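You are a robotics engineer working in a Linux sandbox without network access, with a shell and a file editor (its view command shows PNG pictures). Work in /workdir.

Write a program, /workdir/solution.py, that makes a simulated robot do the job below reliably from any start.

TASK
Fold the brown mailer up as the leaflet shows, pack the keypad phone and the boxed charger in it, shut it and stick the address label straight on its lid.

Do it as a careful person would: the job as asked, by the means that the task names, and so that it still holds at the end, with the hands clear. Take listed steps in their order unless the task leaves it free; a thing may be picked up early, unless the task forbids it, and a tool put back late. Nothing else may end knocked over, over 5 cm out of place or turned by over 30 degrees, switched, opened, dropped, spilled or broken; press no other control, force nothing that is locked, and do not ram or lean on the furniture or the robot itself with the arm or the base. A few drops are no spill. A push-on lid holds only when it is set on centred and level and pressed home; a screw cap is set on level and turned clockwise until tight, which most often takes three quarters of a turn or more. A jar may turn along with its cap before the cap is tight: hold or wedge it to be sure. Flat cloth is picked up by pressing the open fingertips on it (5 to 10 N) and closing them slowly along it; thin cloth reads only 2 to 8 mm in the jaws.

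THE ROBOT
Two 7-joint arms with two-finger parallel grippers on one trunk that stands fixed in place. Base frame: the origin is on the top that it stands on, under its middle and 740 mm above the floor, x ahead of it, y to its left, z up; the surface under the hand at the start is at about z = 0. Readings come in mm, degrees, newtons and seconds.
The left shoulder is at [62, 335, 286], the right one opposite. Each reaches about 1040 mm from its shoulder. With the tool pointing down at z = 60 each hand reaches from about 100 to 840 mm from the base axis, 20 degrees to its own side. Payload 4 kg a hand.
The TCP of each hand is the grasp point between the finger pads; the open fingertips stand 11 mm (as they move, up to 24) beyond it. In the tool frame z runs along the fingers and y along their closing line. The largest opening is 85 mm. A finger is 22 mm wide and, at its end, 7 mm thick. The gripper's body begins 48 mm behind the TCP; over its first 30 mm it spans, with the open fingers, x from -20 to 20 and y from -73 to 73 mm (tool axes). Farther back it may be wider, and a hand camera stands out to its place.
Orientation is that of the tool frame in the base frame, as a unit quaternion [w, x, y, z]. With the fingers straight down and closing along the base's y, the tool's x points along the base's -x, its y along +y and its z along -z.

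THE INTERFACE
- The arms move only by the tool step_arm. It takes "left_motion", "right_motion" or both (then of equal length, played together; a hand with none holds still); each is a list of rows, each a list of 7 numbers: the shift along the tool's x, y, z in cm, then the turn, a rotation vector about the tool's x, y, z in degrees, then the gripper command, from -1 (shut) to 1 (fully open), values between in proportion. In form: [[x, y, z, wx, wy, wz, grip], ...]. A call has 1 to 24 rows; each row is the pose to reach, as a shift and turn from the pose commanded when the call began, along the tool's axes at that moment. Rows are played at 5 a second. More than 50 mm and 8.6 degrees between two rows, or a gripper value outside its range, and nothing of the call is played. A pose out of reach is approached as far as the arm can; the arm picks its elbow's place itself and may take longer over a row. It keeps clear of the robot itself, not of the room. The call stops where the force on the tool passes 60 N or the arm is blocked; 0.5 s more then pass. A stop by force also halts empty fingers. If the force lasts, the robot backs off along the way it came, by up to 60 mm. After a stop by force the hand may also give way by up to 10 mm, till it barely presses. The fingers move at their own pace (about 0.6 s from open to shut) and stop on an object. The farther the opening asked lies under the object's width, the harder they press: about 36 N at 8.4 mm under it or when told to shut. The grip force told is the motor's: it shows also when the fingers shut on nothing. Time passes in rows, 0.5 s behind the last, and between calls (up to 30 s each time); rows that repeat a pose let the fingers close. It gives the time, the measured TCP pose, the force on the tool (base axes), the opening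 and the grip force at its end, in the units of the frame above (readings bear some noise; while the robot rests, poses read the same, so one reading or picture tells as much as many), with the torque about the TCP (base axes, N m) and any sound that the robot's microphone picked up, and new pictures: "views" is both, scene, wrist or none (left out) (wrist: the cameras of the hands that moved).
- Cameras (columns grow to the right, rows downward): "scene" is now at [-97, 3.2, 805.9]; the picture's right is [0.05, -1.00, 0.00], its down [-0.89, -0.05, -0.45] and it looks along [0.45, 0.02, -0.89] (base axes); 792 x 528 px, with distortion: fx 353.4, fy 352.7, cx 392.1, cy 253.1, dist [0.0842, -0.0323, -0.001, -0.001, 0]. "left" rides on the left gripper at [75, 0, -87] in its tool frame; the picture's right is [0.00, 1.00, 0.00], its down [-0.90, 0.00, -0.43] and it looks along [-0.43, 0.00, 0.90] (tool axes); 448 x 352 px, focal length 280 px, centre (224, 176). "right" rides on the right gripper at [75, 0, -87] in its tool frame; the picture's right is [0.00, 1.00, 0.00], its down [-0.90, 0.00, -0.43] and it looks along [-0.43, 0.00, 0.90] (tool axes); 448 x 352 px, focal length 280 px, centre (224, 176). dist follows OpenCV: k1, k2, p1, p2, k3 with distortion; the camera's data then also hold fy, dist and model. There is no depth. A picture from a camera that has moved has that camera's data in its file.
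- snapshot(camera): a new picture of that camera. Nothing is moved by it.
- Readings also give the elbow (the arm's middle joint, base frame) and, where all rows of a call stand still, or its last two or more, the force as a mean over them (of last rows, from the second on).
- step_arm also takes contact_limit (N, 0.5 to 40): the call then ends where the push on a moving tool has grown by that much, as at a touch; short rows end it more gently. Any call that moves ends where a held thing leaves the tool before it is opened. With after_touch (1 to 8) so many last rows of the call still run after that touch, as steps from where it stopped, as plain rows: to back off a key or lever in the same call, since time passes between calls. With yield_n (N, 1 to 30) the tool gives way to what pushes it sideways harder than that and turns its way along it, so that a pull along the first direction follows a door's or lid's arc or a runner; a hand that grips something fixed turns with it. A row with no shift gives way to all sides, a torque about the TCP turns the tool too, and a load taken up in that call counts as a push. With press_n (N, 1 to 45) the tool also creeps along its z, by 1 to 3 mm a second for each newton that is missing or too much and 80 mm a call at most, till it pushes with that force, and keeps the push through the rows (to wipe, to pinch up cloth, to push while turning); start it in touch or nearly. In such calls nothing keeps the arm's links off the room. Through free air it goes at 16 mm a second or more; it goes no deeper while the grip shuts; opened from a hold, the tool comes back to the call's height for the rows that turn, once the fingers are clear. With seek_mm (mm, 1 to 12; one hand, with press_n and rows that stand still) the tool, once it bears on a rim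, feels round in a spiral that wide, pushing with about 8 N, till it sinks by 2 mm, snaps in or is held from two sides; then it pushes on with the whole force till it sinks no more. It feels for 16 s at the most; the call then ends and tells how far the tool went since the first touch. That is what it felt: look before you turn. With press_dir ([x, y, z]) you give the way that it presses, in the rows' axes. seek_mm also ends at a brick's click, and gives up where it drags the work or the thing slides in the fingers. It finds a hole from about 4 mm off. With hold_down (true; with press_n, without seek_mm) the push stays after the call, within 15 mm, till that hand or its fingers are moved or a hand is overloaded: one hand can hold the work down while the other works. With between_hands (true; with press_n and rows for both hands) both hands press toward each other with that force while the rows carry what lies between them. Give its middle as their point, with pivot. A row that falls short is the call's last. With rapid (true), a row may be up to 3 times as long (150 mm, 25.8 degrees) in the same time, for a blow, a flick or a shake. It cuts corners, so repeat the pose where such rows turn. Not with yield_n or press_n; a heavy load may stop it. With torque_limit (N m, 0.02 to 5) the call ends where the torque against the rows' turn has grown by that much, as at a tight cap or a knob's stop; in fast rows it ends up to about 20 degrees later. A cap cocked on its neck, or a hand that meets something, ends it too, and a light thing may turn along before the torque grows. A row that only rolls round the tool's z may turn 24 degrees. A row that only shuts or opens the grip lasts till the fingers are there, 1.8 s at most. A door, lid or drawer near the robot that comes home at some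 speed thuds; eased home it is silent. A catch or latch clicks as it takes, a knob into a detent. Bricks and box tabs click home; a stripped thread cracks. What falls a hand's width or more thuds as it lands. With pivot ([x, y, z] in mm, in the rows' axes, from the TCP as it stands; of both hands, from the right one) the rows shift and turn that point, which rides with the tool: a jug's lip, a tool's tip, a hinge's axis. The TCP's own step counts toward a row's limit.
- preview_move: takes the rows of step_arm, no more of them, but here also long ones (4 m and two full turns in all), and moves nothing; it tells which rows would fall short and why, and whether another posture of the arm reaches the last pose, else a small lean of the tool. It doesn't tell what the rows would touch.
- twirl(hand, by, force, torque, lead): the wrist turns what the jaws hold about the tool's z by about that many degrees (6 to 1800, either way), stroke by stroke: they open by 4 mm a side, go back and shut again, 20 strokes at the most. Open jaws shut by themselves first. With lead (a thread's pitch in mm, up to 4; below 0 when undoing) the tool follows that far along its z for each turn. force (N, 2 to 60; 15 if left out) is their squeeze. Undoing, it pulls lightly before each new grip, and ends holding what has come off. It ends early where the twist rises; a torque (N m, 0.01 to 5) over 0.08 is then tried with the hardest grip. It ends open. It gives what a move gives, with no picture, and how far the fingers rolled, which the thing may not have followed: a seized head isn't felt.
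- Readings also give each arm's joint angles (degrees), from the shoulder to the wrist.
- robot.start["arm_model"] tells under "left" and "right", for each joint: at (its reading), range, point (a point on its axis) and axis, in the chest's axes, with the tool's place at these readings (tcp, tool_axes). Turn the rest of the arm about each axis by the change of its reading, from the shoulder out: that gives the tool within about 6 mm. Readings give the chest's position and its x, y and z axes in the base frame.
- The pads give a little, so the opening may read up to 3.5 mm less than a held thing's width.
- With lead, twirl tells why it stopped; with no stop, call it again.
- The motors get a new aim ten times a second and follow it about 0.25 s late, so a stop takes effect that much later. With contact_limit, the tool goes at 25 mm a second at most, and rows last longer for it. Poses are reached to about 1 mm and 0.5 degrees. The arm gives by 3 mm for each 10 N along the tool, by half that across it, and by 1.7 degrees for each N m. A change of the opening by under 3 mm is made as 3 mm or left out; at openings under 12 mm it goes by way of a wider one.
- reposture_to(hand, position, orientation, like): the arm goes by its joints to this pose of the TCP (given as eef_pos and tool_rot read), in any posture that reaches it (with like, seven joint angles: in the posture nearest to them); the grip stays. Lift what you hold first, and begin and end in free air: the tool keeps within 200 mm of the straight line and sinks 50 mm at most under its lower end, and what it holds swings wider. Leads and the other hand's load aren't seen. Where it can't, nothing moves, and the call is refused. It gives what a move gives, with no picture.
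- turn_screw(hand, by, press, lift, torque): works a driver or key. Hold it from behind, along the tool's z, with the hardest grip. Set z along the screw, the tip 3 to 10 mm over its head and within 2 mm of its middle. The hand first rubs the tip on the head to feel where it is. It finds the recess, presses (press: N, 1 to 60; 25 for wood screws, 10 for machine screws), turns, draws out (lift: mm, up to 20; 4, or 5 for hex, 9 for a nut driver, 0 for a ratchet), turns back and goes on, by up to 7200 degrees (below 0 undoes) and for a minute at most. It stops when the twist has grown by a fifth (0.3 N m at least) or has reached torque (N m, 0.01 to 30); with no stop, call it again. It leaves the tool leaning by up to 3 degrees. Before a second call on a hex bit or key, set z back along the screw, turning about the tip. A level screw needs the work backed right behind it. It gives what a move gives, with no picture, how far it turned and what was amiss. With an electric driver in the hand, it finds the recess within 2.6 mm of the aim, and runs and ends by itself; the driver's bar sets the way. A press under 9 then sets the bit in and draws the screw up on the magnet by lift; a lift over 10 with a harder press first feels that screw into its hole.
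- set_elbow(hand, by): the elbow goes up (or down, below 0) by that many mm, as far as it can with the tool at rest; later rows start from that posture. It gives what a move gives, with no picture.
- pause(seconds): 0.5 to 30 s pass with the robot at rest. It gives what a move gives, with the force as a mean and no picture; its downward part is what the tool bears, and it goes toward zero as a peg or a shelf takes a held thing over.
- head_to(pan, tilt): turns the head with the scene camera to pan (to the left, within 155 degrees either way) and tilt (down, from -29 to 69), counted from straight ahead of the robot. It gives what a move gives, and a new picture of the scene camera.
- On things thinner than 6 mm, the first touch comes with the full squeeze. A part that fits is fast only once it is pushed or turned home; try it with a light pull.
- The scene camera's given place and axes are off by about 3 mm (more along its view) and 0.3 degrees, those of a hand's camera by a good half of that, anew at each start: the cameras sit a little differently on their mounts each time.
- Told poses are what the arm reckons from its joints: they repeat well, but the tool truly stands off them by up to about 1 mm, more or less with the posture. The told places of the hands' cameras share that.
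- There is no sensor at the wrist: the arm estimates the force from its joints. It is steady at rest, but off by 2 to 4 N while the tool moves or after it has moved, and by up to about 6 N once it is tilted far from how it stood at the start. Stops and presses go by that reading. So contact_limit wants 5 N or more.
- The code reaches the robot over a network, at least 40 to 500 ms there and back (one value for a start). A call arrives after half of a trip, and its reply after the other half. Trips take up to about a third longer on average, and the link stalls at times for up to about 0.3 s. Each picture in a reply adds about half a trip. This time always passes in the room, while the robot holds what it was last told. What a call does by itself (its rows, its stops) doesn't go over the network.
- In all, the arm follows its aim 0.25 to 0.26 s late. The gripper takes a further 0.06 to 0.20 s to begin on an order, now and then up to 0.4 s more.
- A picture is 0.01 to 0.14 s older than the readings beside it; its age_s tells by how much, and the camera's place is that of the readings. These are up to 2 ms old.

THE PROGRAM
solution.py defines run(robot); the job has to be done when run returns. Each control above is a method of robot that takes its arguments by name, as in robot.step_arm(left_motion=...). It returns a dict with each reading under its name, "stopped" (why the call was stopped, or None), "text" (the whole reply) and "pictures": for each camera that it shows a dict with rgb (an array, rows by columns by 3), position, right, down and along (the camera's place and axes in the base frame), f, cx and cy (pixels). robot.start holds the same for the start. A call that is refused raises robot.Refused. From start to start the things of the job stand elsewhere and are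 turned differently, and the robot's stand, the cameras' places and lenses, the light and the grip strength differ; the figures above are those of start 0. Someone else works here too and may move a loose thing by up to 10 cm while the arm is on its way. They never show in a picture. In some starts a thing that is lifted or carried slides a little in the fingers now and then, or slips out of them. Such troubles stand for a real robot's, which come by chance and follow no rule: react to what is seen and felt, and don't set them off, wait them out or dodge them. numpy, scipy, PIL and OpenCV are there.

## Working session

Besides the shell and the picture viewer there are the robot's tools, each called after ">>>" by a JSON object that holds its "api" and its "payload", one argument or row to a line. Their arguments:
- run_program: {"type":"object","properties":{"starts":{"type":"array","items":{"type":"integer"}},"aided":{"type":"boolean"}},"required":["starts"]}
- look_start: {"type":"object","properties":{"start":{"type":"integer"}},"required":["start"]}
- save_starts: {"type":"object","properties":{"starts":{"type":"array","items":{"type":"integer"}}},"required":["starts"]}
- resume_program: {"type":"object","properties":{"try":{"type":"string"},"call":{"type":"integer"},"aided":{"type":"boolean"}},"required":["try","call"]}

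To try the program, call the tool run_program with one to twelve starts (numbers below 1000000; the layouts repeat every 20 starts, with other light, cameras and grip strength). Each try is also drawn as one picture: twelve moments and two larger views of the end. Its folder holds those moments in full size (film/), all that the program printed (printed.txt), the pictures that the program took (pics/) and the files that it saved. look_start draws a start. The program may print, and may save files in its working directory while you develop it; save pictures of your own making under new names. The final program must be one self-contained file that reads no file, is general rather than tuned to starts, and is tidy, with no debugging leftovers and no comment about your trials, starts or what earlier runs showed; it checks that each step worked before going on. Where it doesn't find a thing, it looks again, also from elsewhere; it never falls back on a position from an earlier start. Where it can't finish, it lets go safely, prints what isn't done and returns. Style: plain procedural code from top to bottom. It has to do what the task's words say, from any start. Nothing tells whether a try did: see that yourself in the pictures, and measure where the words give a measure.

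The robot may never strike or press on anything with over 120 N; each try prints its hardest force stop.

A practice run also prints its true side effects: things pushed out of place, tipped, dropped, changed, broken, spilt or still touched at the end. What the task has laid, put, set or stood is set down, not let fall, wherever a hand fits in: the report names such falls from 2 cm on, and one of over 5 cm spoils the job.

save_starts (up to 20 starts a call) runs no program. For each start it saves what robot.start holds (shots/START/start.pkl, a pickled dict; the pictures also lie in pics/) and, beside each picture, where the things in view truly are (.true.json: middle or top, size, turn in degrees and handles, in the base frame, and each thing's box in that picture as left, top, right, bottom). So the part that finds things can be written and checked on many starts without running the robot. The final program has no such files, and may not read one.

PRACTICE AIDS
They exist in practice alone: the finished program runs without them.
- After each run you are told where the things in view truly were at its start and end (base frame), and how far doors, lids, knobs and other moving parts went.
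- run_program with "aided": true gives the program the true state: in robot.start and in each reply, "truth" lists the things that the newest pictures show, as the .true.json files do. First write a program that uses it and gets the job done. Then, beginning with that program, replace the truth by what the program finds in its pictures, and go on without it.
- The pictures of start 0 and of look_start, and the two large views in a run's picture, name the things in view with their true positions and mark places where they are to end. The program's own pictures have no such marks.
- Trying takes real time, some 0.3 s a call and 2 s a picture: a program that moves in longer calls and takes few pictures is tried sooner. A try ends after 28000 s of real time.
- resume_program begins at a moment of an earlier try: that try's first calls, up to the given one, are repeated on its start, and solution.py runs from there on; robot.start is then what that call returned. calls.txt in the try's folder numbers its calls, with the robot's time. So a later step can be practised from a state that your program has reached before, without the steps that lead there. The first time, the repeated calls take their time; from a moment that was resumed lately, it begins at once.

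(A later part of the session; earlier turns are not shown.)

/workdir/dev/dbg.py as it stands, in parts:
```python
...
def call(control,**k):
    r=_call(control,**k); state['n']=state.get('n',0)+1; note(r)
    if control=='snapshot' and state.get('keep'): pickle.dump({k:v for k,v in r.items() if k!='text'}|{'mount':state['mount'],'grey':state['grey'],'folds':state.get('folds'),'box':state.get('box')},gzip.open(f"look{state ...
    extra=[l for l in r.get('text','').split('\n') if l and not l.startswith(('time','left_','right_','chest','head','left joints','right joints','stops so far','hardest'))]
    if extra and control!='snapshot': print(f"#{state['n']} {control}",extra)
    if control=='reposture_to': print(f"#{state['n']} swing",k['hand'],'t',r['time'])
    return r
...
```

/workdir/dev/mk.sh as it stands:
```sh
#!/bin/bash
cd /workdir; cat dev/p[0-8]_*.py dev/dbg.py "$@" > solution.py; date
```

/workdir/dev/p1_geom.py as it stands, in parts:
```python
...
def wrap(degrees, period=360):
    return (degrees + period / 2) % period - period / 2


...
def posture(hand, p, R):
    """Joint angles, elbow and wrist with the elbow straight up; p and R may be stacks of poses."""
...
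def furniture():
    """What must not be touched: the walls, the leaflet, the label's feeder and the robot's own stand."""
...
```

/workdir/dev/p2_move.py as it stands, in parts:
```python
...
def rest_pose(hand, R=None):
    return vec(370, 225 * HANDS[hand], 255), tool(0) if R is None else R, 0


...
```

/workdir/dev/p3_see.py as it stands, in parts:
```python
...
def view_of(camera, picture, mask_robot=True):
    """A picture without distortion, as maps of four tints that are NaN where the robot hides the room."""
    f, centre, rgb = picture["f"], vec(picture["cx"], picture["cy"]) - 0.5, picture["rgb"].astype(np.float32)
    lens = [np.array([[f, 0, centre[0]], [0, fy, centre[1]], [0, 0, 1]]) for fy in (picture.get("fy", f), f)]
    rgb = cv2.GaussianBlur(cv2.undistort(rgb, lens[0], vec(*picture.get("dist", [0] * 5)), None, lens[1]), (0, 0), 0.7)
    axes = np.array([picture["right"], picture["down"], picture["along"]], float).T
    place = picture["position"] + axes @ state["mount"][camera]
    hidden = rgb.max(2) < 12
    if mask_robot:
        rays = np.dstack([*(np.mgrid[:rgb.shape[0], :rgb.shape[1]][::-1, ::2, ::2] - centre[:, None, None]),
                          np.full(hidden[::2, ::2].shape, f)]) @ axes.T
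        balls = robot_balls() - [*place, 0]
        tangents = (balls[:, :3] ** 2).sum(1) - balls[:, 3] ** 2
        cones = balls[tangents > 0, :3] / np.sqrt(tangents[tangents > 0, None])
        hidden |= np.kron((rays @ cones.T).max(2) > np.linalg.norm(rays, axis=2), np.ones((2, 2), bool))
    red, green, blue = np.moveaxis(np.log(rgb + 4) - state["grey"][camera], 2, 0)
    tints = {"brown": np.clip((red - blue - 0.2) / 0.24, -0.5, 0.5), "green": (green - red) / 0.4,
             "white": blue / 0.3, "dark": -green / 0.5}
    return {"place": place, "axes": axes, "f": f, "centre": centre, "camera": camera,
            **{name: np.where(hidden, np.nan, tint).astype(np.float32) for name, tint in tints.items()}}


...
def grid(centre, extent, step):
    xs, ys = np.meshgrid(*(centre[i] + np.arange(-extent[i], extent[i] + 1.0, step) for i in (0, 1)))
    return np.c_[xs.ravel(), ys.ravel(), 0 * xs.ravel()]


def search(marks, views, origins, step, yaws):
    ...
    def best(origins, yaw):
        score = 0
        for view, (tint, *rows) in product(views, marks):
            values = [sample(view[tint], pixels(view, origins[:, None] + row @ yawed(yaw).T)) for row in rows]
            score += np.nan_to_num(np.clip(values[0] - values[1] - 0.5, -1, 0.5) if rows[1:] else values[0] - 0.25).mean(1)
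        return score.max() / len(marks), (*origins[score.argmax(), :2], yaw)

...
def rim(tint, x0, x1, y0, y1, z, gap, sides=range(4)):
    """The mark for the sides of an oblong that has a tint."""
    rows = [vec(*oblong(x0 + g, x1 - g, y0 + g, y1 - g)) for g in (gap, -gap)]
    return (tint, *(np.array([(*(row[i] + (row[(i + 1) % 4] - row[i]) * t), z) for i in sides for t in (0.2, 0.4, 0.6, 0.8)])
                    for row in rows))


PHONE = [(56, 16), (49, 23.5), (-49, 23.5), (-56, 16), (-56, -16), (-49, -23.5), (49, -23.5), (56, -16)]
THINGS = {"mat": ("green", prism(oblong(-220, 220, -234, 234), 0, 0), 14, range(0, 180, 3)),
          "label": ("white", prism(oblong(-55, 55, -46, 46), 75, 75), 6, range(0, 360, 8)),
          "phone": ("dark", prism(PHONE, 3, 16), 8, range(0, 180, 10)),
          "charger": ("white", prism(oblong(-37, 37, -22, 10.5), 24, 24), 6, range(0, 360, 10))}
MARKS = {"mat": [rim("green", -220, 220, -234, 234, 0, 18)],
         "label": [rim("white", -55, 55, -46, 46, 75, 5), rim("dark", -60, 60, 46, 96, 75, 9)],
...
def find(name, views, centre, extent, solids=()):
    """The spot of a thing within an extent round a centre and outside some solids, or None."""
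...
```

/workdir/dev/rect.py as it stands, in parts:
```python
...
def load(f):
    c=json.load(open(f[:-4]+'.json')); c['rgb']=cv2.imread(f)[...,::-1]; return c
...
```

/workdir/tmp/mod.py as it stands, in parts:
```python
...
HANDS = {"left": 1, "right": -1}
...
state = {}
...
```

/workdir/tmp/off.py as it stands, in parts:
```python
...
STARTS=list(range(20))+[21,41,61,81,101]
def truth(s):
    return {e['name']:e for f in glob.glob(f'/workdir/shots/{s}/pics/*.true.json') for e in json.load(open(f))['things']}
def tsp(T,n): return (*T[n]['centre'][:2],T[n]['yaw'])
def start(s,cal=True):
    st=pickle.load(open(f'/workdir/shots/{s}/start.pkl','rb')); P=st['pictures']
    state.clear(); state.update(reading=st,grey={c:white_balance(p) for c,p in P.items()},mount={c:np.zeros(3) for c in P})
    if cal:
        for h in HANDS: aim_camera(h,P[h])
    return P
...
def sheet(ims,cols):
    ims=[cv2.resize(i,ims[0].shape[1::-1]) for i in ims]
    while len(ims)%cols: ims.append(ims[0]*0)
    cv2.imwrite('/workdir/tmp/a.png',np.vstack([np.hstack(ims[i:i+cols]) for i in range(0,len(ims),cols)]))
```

```bash
cd /workdir; python3 - <<'E'
s=open('dev/p3_see.py').read()
s=s.replace('''    tints = {"brown": np.clip((red - blue - 0.2) / 0.24, -0.5, 0.5), "green": (green - red) / 0.4,
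             "white": blue / 0.3, "dark": -green / 0.5}''','''    tints = {"brown": np.clip((red - blue - 0.26) / 0.24, -0.75, 0.25), "green": (green - red) / 0.4,
             "mat": np.clip((green - red) / 0.2 - 0.8, -0.4, 1.2) * (red - blue < 0.2), "white": blue / 0.3, "dark": -green / 0.5}''')
s=s.replace("values[0] - 0.25)","values[0])").replace("maps of four tints","maps of tints")
s=s.replace('''"mat": [rim("green", -220, 220, -234, 234, 0, 18)]''','''"mat": [rim("green", -220, 220, -234, 234, 0, 18), ("mat", grid((0, 0), (207, 216), 46))]''')
s=s.replace("14, range(0, 180, 3))","18, range(0, 180, 4))")
open('dev/p3_see.py','w').write(s)
E
cat >> tmp/off.py <<'E'
import gzip
MATS=[(324,0,-45),(436,84,0),(420,36,0),(384,-28,0),(428,28,0),(428,224,0),(432,-168,0),(400,68,-45),(440,24,0),(432,-68,0),(432,24,0),(432,-68,0),(440,-76,0),(428,-72,0),(428,-76,0),(440,24,0),(436,24,0),(432,-172,0),(428,-76,0),(440,124,0)]
def saved(f):
    r=pickle.load(gzip.open(f)); state.update(reading=r,mount=r['mount'],grey=r['grey']); (c,p),=r['pictures'].items()
    return r,p,view_of(c,p)
E
cat > tmp/t4.py <<'E'
exec(open('/workdir/tmp/off.py').read())
_print=print
def print(*a): pass
import sys
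for s in STARTS[int(sys.argv[1]):25:2]:
    P=start(s); T=truth(s); V=[view_of(c,P[c]) for c in ('scene','left','right')]; out=f'{s:2d}'; t0=time.time()
    sc,m=find('mat',V,(400,0),(160,320)); e=np.array(m)-MATS[s%20]; e[2]=wrap(e[2],180); out+=f' M {sc:.2f} {e.round()} t{time.time()-t0:.0f}'
    fs=sorted(glob.glob(f'runs/048_start{s}/look*.pkl'))[:3]
    if fs:
      S=[saved(f) for f in fs]; V=[x[2] for x in S]; state['mat']=MATS[s]; state['label']=tsp(T,'address label')
      for n,k,c,x in (('label','address label',(300,-320),(250,280)),('phone','keypad phone',(340,280),(300,440)),('charger','boxed charger',(340,280),(300,440))):
        T.update({e['name']:e for x in S for e in x[0]['truth']})
        sc,p=find(n,V,c,x,furniture()[:3]); e=np.array(p)-tsp(T,k) if k in T else np.array([999.,0,0]); e[2]=wrap(e[2],THINGS[n][3].stop); out+=f' {n[0].upper()} {sc:.2f} {e}'
    _print(out,f't{time.time()-t0:.0f}',flush=True)
E
export OMP_NUM_THREADS=1 OPENBLAS_NUM_THREADS=1; timeout 550 python3 tmp/t4.py 0 > tmp/o0 2>&1 & timeout 550 python3 tmp/t4.py 1 > tmp/o1 2>&1; wait; sort -n tmp/o0 tmp/o1
```

```text
       ~~~~~^^^
       ~~~~~^^^
    S=[saved(f) for f in fs]; V=[x[2] for x in S]; state['mat']=MATS[s]; state['label']=tsp(T,'address label')
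    S=[saved(f) for f in fs]; V=[x[2] for x in S]; state['mat']=MATS[s]; state['label']=tsp(T,'address label')
  File "/workdir/tmp/t4.py", line 10, in <module>
  File "/workdir/tmp/t4.py", line 10, in <module>
  File "<string>", line 189, in measured
  File "<string>", line 189, in measured
  File "<string>", line 31, in saved
  File "<string>", line 31, in saved
  File "<string>", line 320, in robot_balls
  File "<string>", line 320, in robot_balls
  File "<string>", line 349, in view_of
  File "<string>", line 349, in view_of
KeyError: 'left_tool_rot'
KeyError: 'left_tool_rot'
Traceback (most recent call last):
Traceback (most recent call last):
```

```bash
cd /workdir; python3 - <<'E'
s=open('tmp/off.py').read()
s=s.replace("state.update(reading=r,mount","rd=r.get('reading') or {k:v for h in HANDS for k,v in ((h+'_tool_rot',[0,1,0,0]),(h+'_eef_pos',rest_pose(h)[0]),(h+'_width',0),(h+'_elbow',posture(h,*rest_pose(h)[:2])[1]))}; state.update(reading=rd,mount")
open('tmp/off.py','w').write(s)
s=open('dev/dbg.py').read()
s=s.replace("|{'mount'","|{'reading':{k:v for k,v in state['reading'].items() if k not in ('pictures','text')},'mount'")
open('dev/dbg.py','w').write(s)
E
export OMP_NUM_THREADS=1 OPENBLAS_NUM_THREADS=1; timeout 550 python3 tmp/t4.py 0 > tmp/o0 2>&1 & timeout 550 python3 tmp/t4.py 1 > tmp/o1 2>&1; wait; sort -n tmp/o0 tmp/o1
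```

```text
 0 M 0.72 [1. 0. 0.] t1 L 0.44 [ 4.1 -2.1  0.2] P 0.43 [-6.1 -3.8 -2.6] C 0.83 [-2.5 -0.1 -0. ] t9
 1 M 0.76 [-6. -3. -0.] t1 t1
 2 M 0.68 [ 7. -7.  1.] t1 L 0.30 [-4.1 -0.5  3.8] P 0.49 [-10.4   4.    0.5] C 0.79 [ 0.7 -0.4  0.1] t9
 3 M 0.50 [-4. 19.  0.] t1 L 0.46 [4.2 2.3 0.3] P 0.74 [ 1.   1.  -0.2] C 0.74 [ 4.2 -2.7  0.9] t9
 4 M 0.97 [3. 2. 0.] t1 t1
 5 M 0.50 [-3.  6.  0.] t1 L 0.57 [ 1.8 -0.7  0.4] P 0.63 [  79.1 -649.4   61.4] C 0.50 [  59.  -189.3 -138.3] t9
 6 M 0.76 [-2. -2.  0.] t1 L 0.21 [10.  14.1 89.2] P 0.65 [1.4 5.2 0.3] C 1.00 [ 1.3 -2.   0.2] t7
 7 M 0.92 [-14.  11.  90.] t1 L 0.49 [ 1.1 -1.7 -0.3] P 0.38 [ 0.9  1.9 -0.1] C 0.50 [ 3.9  2.2 -0.3] t9
 8 M 0.67 [-9.  6.  0.] t1 t1
 9 M 0.62 [-13.  12. -85.] t1 t1
10 M 0.85 [-2. 27.  0.] t1 t1
11 M 0.83 [-17.   8.  90.] t1 t1
12 M 0.91 [-12.   6.  -0.] t1 L 0.49 [0.6 1.  0.1] P 0.89 [2.  3.  8.9] C 0.97 [ 2.3  0.4 -0.2] t8
13 M 0.89 [1. 2. 0.] t1 t1
14 M 0.89 [-13.   4.  90.] t1 t1
15 M 0.47 [-11.  -1.  -0.] t1 t1
16 M 0.45 [-4.  6.  0.] t1 L 0.52 [ 3.1 -4.  -0.1] P 0.48 [ 2.6 -0.3 -1.4] C 0.58 [ 2.3 -0.8 -0.2] t8
17 M 0.58 [-1.  2. -0.] t1 L 0.26 [-5.6  2.  -1. ] P 0.44 [-2.2 -0.9 -3.2] C 1.32 [ 1.4  0.6 -0.3] t7
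18 M 0.64 [ 3. -0. -0.] t1 L 0.44 [-0.4  1.   0. ] P 0.61 [-1.3  0.2 -0.4] C 1.00 [-1.9 -1.4 -0.6] t7
19 M 0.95 [-11.   6.   0.] t1 t1
21 M 0.96 [-9. -3. -0.] t1 t1
41 M 0.86 [-5. -4. -0.] t1 t1
61 M 0.92 [ -5. -10.   0.] t1 t1
81 M 0.80 [-23.  -1. -90.] t1 t1
101 M 0.67 [-10.  -2.   0.] t1 t1
```

```bash
cd /workdir; cat > tmp/lf.py <<'E'
exec(open('/workdir/tmp/off.py').read())
ims=[]
for s in (1,21,41,61,81,101,9,14):
    P=start(s); T=truth(s); v=view_of('left',P['left']); im=P['left']['rgb'][...,::-1]
    ims.append(cv2.resize(cv2.convertScaleAbs(im[150:352,100:400][::-1,::-1],alpha=200/np.percentile(im,95)),None,fx=2,fy=2,interpolation=cv2.INTER_CUBIC))
sheet(ims[:6],3)
print({k:v for k,v in truth(1).items() if 'goal' in k or 'label' in k or 'inside' in k})
E
python3 tmp/lf.py; grep -il goal shots/*/pics/*.true.json | head -3
```

```text
{'brown mailer inside': {'name': 'brown mailer inside', 'top': [347.0, 42.0, 3.0], 'size': [152.0, 81.0], 'yaw': 157.0}, 'address label': {'name': 'address label', 'centre': [433.0, -237.0, 75.0], 'size': [110.0, 92.0, 0.0], 'yaw': -90.0, 'tilt': 0, 'foot_top_z': [74.0, 76.0]}}
```

View /workdir/tmp/a.png

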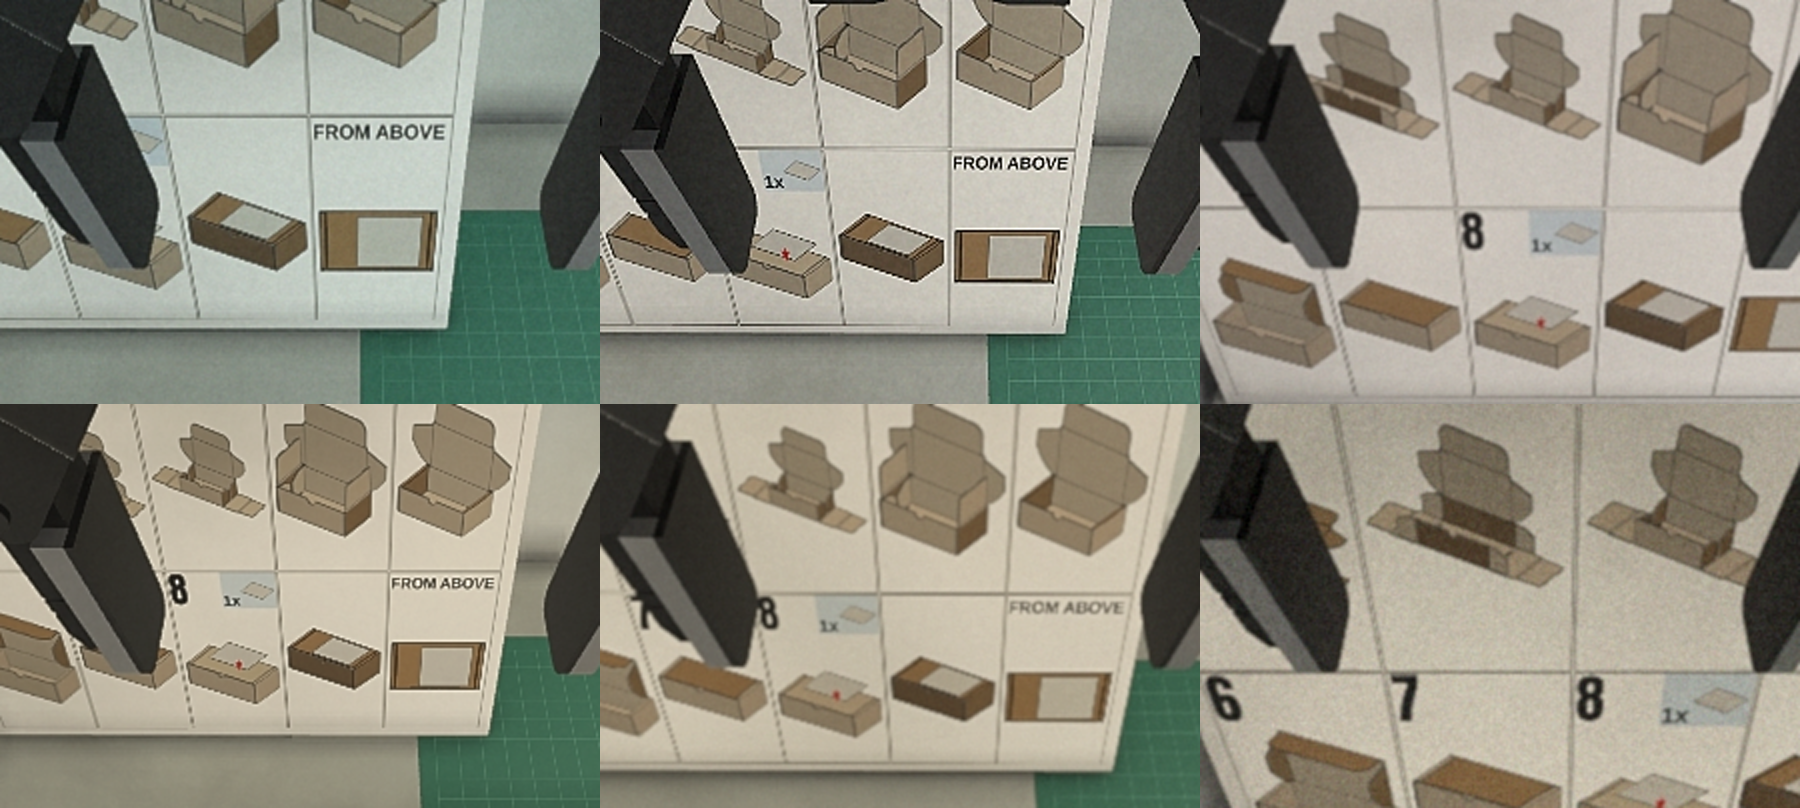

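```bash
cd /workdir; ls dev tmp; wc -l dev/p*.py dev/dbg.py; cat dev/mk.sh; cat dev/p0_head.py dev/p1_geom.py dev/p2_move.py
```

```text
dev:
dbg.py
e1.py
e10.py
e11.py
e12.py
e13.py
e14.py
e15.py
e16.py
e17.py
e18.py
e19.py
e2.py
e20.py
e21.py
e22.py
e23.py
e24.py
e25.py
e26.py
e3.py
e4.py
e5.py
e6.py
e7.py
e8.py
e9.py
fake.py
fold.py
kin.py
lay.py
lib.py
lib2.py
mk.sh
mont.py
p0_head.py
p1_geom.py
p2_move.py
p3_see.py
p4_fold.py
p5_pack.py
p6_label.py
pr.sh
prn.sh
rect.py

tmp:
a.png
b.png
c.py
c2.py
lab.py
lf.py
log.txt
m.py
m0.png
m1.png
m2.png
m3.png
m4.png
mm.py
mod.py
ns.py
o0
o1
off.py
plan.py
q.py
r.py
t.py
t1.py
t2.py
t3.py
t4.py
   15 dev/p0_head.py
  161 dev/p1_geom.py
  135 dev/p2_move.py
  233 dev/p3_see.py
  434 dev/p4_fold.py
  102 dev/p5_pack.py
   64 dev/p6_label.py
   48 dev/dbg.py
 1192 total
#!/bin/bash
cd /workdir; cat dev/p[0-8]_*.py dev/dbg.py "$@" > solution.py; date
from itertools import product

import cv2
import numpy as np
from scipy.spatial.transform import Rotation

UP = np.array([0.0, 0.0, 1.0])
HANDS = {"left": 1, "right": -1}
OTHER = {"left": "right", "right": "left"}

state = {}


class Trouble(Exception):
    """A step did not go as it should."""


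# ------------------------------------------------------------------ geometry

def vec(*values):
    return np.array(values, float)


def unit(v):
    return np.asarray(v, float) / np.linalg.norm(v)


def cos_sin(degrees):
    return np.cos(np.radians(degrees)), np.sin(np.radians(degrees))


def wrap(degrees, period=360):
    return (degrees + period / 2) % period - period / 2


def turn(axis, degrees):
    cross = np.cross(np.eye(3), unit(axis))
    c, s = cos_sin(degrees)
    return np.eye(3) + np.multiply.outer(s, cross) + np.multiply.outer(1 - c, cross @ cross)


def yawed(degrees):
    return turn(UP, degrees)


def angle_between(a, b):
    return np.degrees(Rotation.from_matrix(a.T @ b).magnitude())


def placed(spot, points):
    """Points given in the frame of a spot (x, y, yaw), in the base frame."""
    return np.asarray(points, float) @ yawed(spot[2]).T + [spot[0], spot[1], 0]


def tool(camera, lean_u=0, lean_v=0):
    """Fingers down, the camera toward an azimuth, the hand's body leaned toward +u and +v."""
    lean = Rotation.from_rotvec(np.radians([-lean_v, lean_u, 0])).as_matrix()
    return lean @ yawed(camera) @ np.diag([1.0, -1.0, -1.0])


def reach(width):
    """How far the fingertips stand beyond the TCP."""
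    return np.sqrt(57.5 ** 2 - (width / 2 - 5.7) ** 2) - 33.3


def tips(point, R, width=0, y=0):
    """The pose that puts the fingertips' plane, at y along the closing line, on a point."""
    return np.asarray(point, float) - R @ vec(0, y, reach(width)), R, width


def on(spot, pose):
    return placed(spot, pose[0]), yawed(spot[2]) @ pose[1], pose[2]


def shifted(pose, by):
    return pose[0] + by, pose[1], pose[2]


def raised(pose, z):
    return shifted(pose, UP * max(0, z - pose[0][2]))


def opened(pose, width):
    return pose[0], pose[1], width


# ------------------------------------------------------- arms and obstacles

SHOULDER = vec(60, 330, 286)
UPPER_ARM, FOREARM, HAND = 421, 314, 310
HAND_BALLS = np.array([[0, 0, 10, 12], [0, 0, -10, 16], [0, 16, -32, 20], [0, -16, -32, 20], [0, 42, -66, 26],
                       [0, -42, -66, 26], [0, 0, -100, 42], [0, 0, -150, 45], [0, 0, -200, 47], [0, 0, -255, 47],
                       [0, 0, -310, 55], [75, 0, -95, 28], [45, 0, -185, 38]], float)


def posture(hand, p, R):
    """Joint angles, elbow and wrist with the elbow straight up; p and R may be stacks of poses."""
    mirror = vec(1, HANDS[hand], 1)
    p, R = p * mirror, R * np.outer(mirror, mirror)
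    span = p - R[..., 2] * HAND - SHOULDER
    length = np.clip(np.linalg.norm(span, axis=-1), 120, UPPER_ARM + FOREARM - 1)
    heading = np.degrees(np.arctan2(span[..., 1], span[..., 0]))
    bend = np.degrees(np.arccos((length ** 2 - UPPER_ARM ** 2 - FOREARM ** 2) / (2 * UPPER_ARM * FOREARM)))
    pitch = np.degrees(np.arctan2(np.hypot(span[..., 0], span[..., 1]), span[..., 2])
                       - np.arccos((UPPER_ARM ** 2 + length ** 2 - FOREARM ** 2) / (2 * UPPER_ARM * length)))
    W = np.swapaxes(yawed(heading) @ turn([0, 1, 0], pitch + bend), -1, -2) @ R @ yawed(180)
    wrist = np.degrees([np.arctan2(W[..., 1, 2], W[..., 0, 2]), np.arccos(np.clip(W[..., 2, 2], -1, 1)),
                        np.arctan2(W[..., 2, 1], -W[..., 2, 0])])
    elbow = SHOULDER + (yawed(heading) @ turn([0, 1, 0], pitch))[..., 2] * UPPER_ARM
    return np.stack([-heading, pitch, 0 * pitch, bend, *wrist], -1), elbow * mirror, (SHOULDER + span) * mirror


def pose_of(hand, q):
    """The poses for stacked joint angles with the elbow straight up."""
    mirror = vec(1, HANDS[hand], 1)
    upper = yawed(-q[..., 0]) @ turn([0, 1, 0], q[..., 1])
    fore = upper @ turn([0, 1, 0], q[..., 3])
    R = fore @ yawed(q[..., 4]) @ turn([0, 1, 0], q[..., 5]) @ yawed(q[..., 6] + 180)
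    p = SHOULDER + upper[..., 2] * UPPER_ARM + fore[..., 2] * FOREARM + R[..., 2] * HAND
    return p * mirror, R * np.outer(mirror, mirror)


def arc_between(hand, a, b):
    """The poses that a hand passes when it goes from one pose to another by its joints."""
    return pose_of(hand, np.linspace(posture(hand, *a[:2])[0], posture(hand, *b[:2])[0], 12))


def body(hand, pose):
    """Balls (centres, radii) that cover an arm, and its margin to the joints' ends in about mm."""
    p, R = pose[:2]
    q, elbow, wrist = posture(hand, p, R)
    shoulder = SHOULDER * [1, HANDS[hand], 1]
    links = [shoulder + (elbow - shoulder) * t for t in (0.4, 0.6, 0.8, 1)]
    links += [elbow + (wrist - elbow) * t for t in (0.2, 0.4, 0.6, 0.8)]
    balls = p[..., None, :] + HAND_BALLS[:, :3] @ np.swapaxes(R, -1, -2)
    margin = np.min([6 * (144 - q[..., 3]), 2 * (q[..., 3] - 20), 3 * (q[..., 5] - 5), 3 * (114 - q[..., 5]),
                     2 * (150 - abs(q[..., 4])), 1.5 * (165 - abs(q[..., 6]))], axis=0)
    return np.concatenate([balls, np.stack(links, -2)], -2), np.r_[HAND_BALLS[:, 3], [52] * 8], margin


def solid(spot, planes):
    """A convex obstacle from planes (nx, ny, nz, offset) given in the frame of a spot."""
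    planes = np.array(planes, float)
    normals = planes[:, :3] @ yawed(spot[2]).T
    return normals, planes[:, 3] + normals @ vec(spot[0], spot[1], 0)


def block(spot, size):
    a, b = size[0] / 2, size[1] / 2
    return solid(spot, [[1, 0, 0, a], [-1, 0, 0, a], [0, 1, 0, b], [0, -1, 0, b], [0, 0, 1, size[2]]])


def distance(points, solids):
    gaps = [(points @ normals.T - offsets).max(-1) for normals, offsets in solids]
    return np.min(gaps, axis=0) if gaps else np.full(points.shape[:-1], 1e3)


def furniture():
    """What must not be touched: the walls, the leaflet, the label's feeder and the robot's own stand."""
    mat = state["mat"]
    feeder = (*placed(state["label"], [0, 25, 0])[:2], state["label"][2])
    return [solid(mat, [[-1, 0, 0, -315]]), solid(mat, [[0, -1, 0, -610]]),
            solid(mat, [[-0.94, 0, 0.34, -85], [0, -1, 0, -120], [0, 0, 1, 270]]),
            block(feeder, (122, 144, 78)), block((-10, 0, 0), (110, 90, 900)),
            block((60, 330, 0), (96, 96, 200)), block((60, -330, 0), (96, 96, 200))]


def clearance(poses, solids, only=None):
    """The least room that arms in these poses have: to the solids, to each other and in their joints."""
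    arms = [body(hand, pose) for hand, pose in poses.items()]
    gaps = [np.minimum(margin, (distance(centres, solids) - radii).min(-1))
            for hand, (centres, radii, margin) in zip(poses, arms) if only in (None, hand)]
    if len(arms) == 2:
        (a, ra, _), (b, rb, _) = arms
        gaps.append((np.linalg.norm(a[..., :, None, :] - b[..., None, :, :], axis=-1) - ra[:, None] - rb).min((-1, -2)))
    return np.min(np.broadcast_arrays(*gaps), axis=0)


# -------------------------------------------------------------------- motion

def call(control, **arguments):
    reply = getattr(state["robot"], control)(**arguments)
    if "left_eef_pos" in reply:
        state["reading"] = reply
    return reply


def measured(hand):
    w, x, y, z = state["reading"][hand + "_tool_rot"]
    return vec(*state["reading"][hand + "_eef_pos"]), Rotation.from_quat([x, y, z, w]).as_matrix()


def force(hand):
    return vec(*state["reading"][hand + "_force"])


def width(hand):
    return state["reading"][hand + "_width"]


def aim(hand):
    """The pose and opening that the hand was last told."""
    return state["aim"][hand]


def blend(a, b, t):
    spin = Rotation.from_matrix(a[1].T @ b[1]).as_rotvec()
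    return a[0] + (b[0] - a[0]) * t, a[1] @ Rotation.from_rotvec(spin * t).as_matrix(), a[2] + (b[2] - a[2]) * t


def row(start, pose):
    shift = start[1].T @ (pose[0] - start[0]) / 10
    spin = np.degrees(Rotation.from_matrix(start[1].T @ pose[1]).as_rotvec())
    return [*map(float, shift), *map(float, spin), float(np.clip(pose[2] / 42.5 - 1, -1, 1))]


def move(ways, mm=45, degrees=8, may_stop=False, **options):
    """Take each hand through its list of poses, in step with the other."""
    paths = {hand: [aim(hand)] for hand in ways}
    for k in range(max(map(len, ways.values()))):
        legs = {hand: (paths[hand][-1], way[min(k, len(way) - 1)]) for hand, way in ways.items()}
        count = max(max(np.linalg.norm(b[0] - a[0]) / mm, angle_between(a[1], b[1]) / degrees) for a, b in legs.values())
        count = max(1, int(np.ceil(count - 1e-6)))
        for hand, (a, b) in legs.items():
            paths[hand] += [blend(a, b, (i + 1) / count) for i in range(count)]
    for first in range(1, max(map(len, paths.values())), 24):
        parts = {hand: path[first:first + 24] for hand, path in paths.items()}
        reply = call("step_arm", **{hand + "_motion": [row(aim(hand), pose) for pose in part]
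                                    for hand, part in parts.items()}, **options)
        short = reply["stopped"] or "out of reach" in reply["text"]
        for hand, part in parts.items():
            state["aim"][hand] = (*measured(hand), part[-1][2]) if short else part[-1]
        if short and may_stop and reply["stopped"]:
            return True
        if short:
            raise Trouble(reply["stopped"] or "a pose was out of reach")
    return False


def fly(ways):
    move(ways, mm=75, degrees=12, rapid=True)


def swing(hand, pose):
    """Go by the joints to a pose, with the elbow up."""
    x, y, z, w = map(float, Rotation.from_matrix(pose[1]).as_quat())
    reply = call("reposture_to", hand=hand, position=[float(v) for v in pose[0]], orientation=[w, x, y, z],
                 like=[float(v) for v in posture(hand, *pose[:2])[0]])
    state["aim"][hand] = (*(measured(hand) if reply["stopped"] else pose[:2]), aim(hand)[2])
    if reply["stopped"]:
        raise Trouble(reply["stopped"])


def elbow_astray(hand):
    return np.linalg.norm(posture(hand, *aim(hand)[:2])[1] - state["reading"][hand + "_elbow"]) > 70


def rest_pose(hand, R=None):
    return vec(370, 225 * HANDS[hand], 255), tool(0) if R is None else R, 0


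def roll(a, b):
    """How far the tool turns about its own axis between two orientations."""
    return abs(np.degrees(Rotation.from_matrix(a.T @ b).as_rotvec()[2]))


def travel(goals, z=200):
    """Lift, cross at a safe height and come down on the goals. Large rolls are made at the hand's own side."""
    for hand, goal in goals.items():
        if roll(aim(hand)[1], goal[1]) > 35:
            camera = np.degrees(np.arctan2(goal[1][1, 0], goal[1][0, 0]))
            fly({hand: [raised(aim(hand), z), raised((rest_pose(hand)[0], *aim(hand)[1:]), z)]})
            swing(hand, rest_pose(hand, tool(camera)))
    fly({hand: [raised(aim(hand), z), raised(goal, z)] for hand, goal in goals.items()})
    for hand in goals:
        if elbow_astray(hand):
            swing(hand, aim(hand))
    fly({hand: [goal] for hand, goal in goals.items()})


def stacked(poses, axis):
    return [np.expand_dims(np.array(part), axis) for part in zip(*poses)]


def aside(hand, busy):
    """A waiting pose for a hand, near where it is and clear of the poses that the other goes through."""
    R = tool(np.degrees(np.arctan2(aim(hand)[1][1, 0], aim(hand)[1][0, 0])))
    places = [(vec(x, y * HANDS[hand], z), R, 0)
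              for x, y, z in product(range(130, 460, 60), range(225, 660, 60), (255, 330))]
    room = clearance({hand: stacked(places, 0), OTHER[hand]: stacked(busy, 1)}, furniture(), only=hand).min(0)
    return places[np.argmax(np.minimum(room, 60) - [np.linalg.norm(p - aim(hand)[0]) / 20 for p, _, _ in places])]


def pause(seconds):
    call("pause", seconds=seconds)


def cross(hand, goal):
    """Go by the joints from one high pose to another, by way of a third where that leaves more room."""
    def room(a, b):
        arc = arc_between(hand, a, b)
        return min(clearance({hand: arc, OTHER[hand]: aim(OTHER[hand])}, furniture(), only=hand)[1:-1].min(),
                   arc[0][:, 2].min() - 130, 30)

    middle = blend(aim(hand), goal, 0.5)
    ways = [[goal]] + [[via, goal] for via in [raised(middle, z) for z in (280, 360)]
                       + [rest_pose(hand, tool(camera)) for camera in (0, 90, -90)]]
    way = max(ways, key=lambda way: min(map(room, [aim(hand)] + way, way)) - 8 * len(way))
    print('cross', len(way), [round(r) for r in map(room, [aim(hand)] + way, way)])
    for pose in way:
        swing(hand, pose)
```

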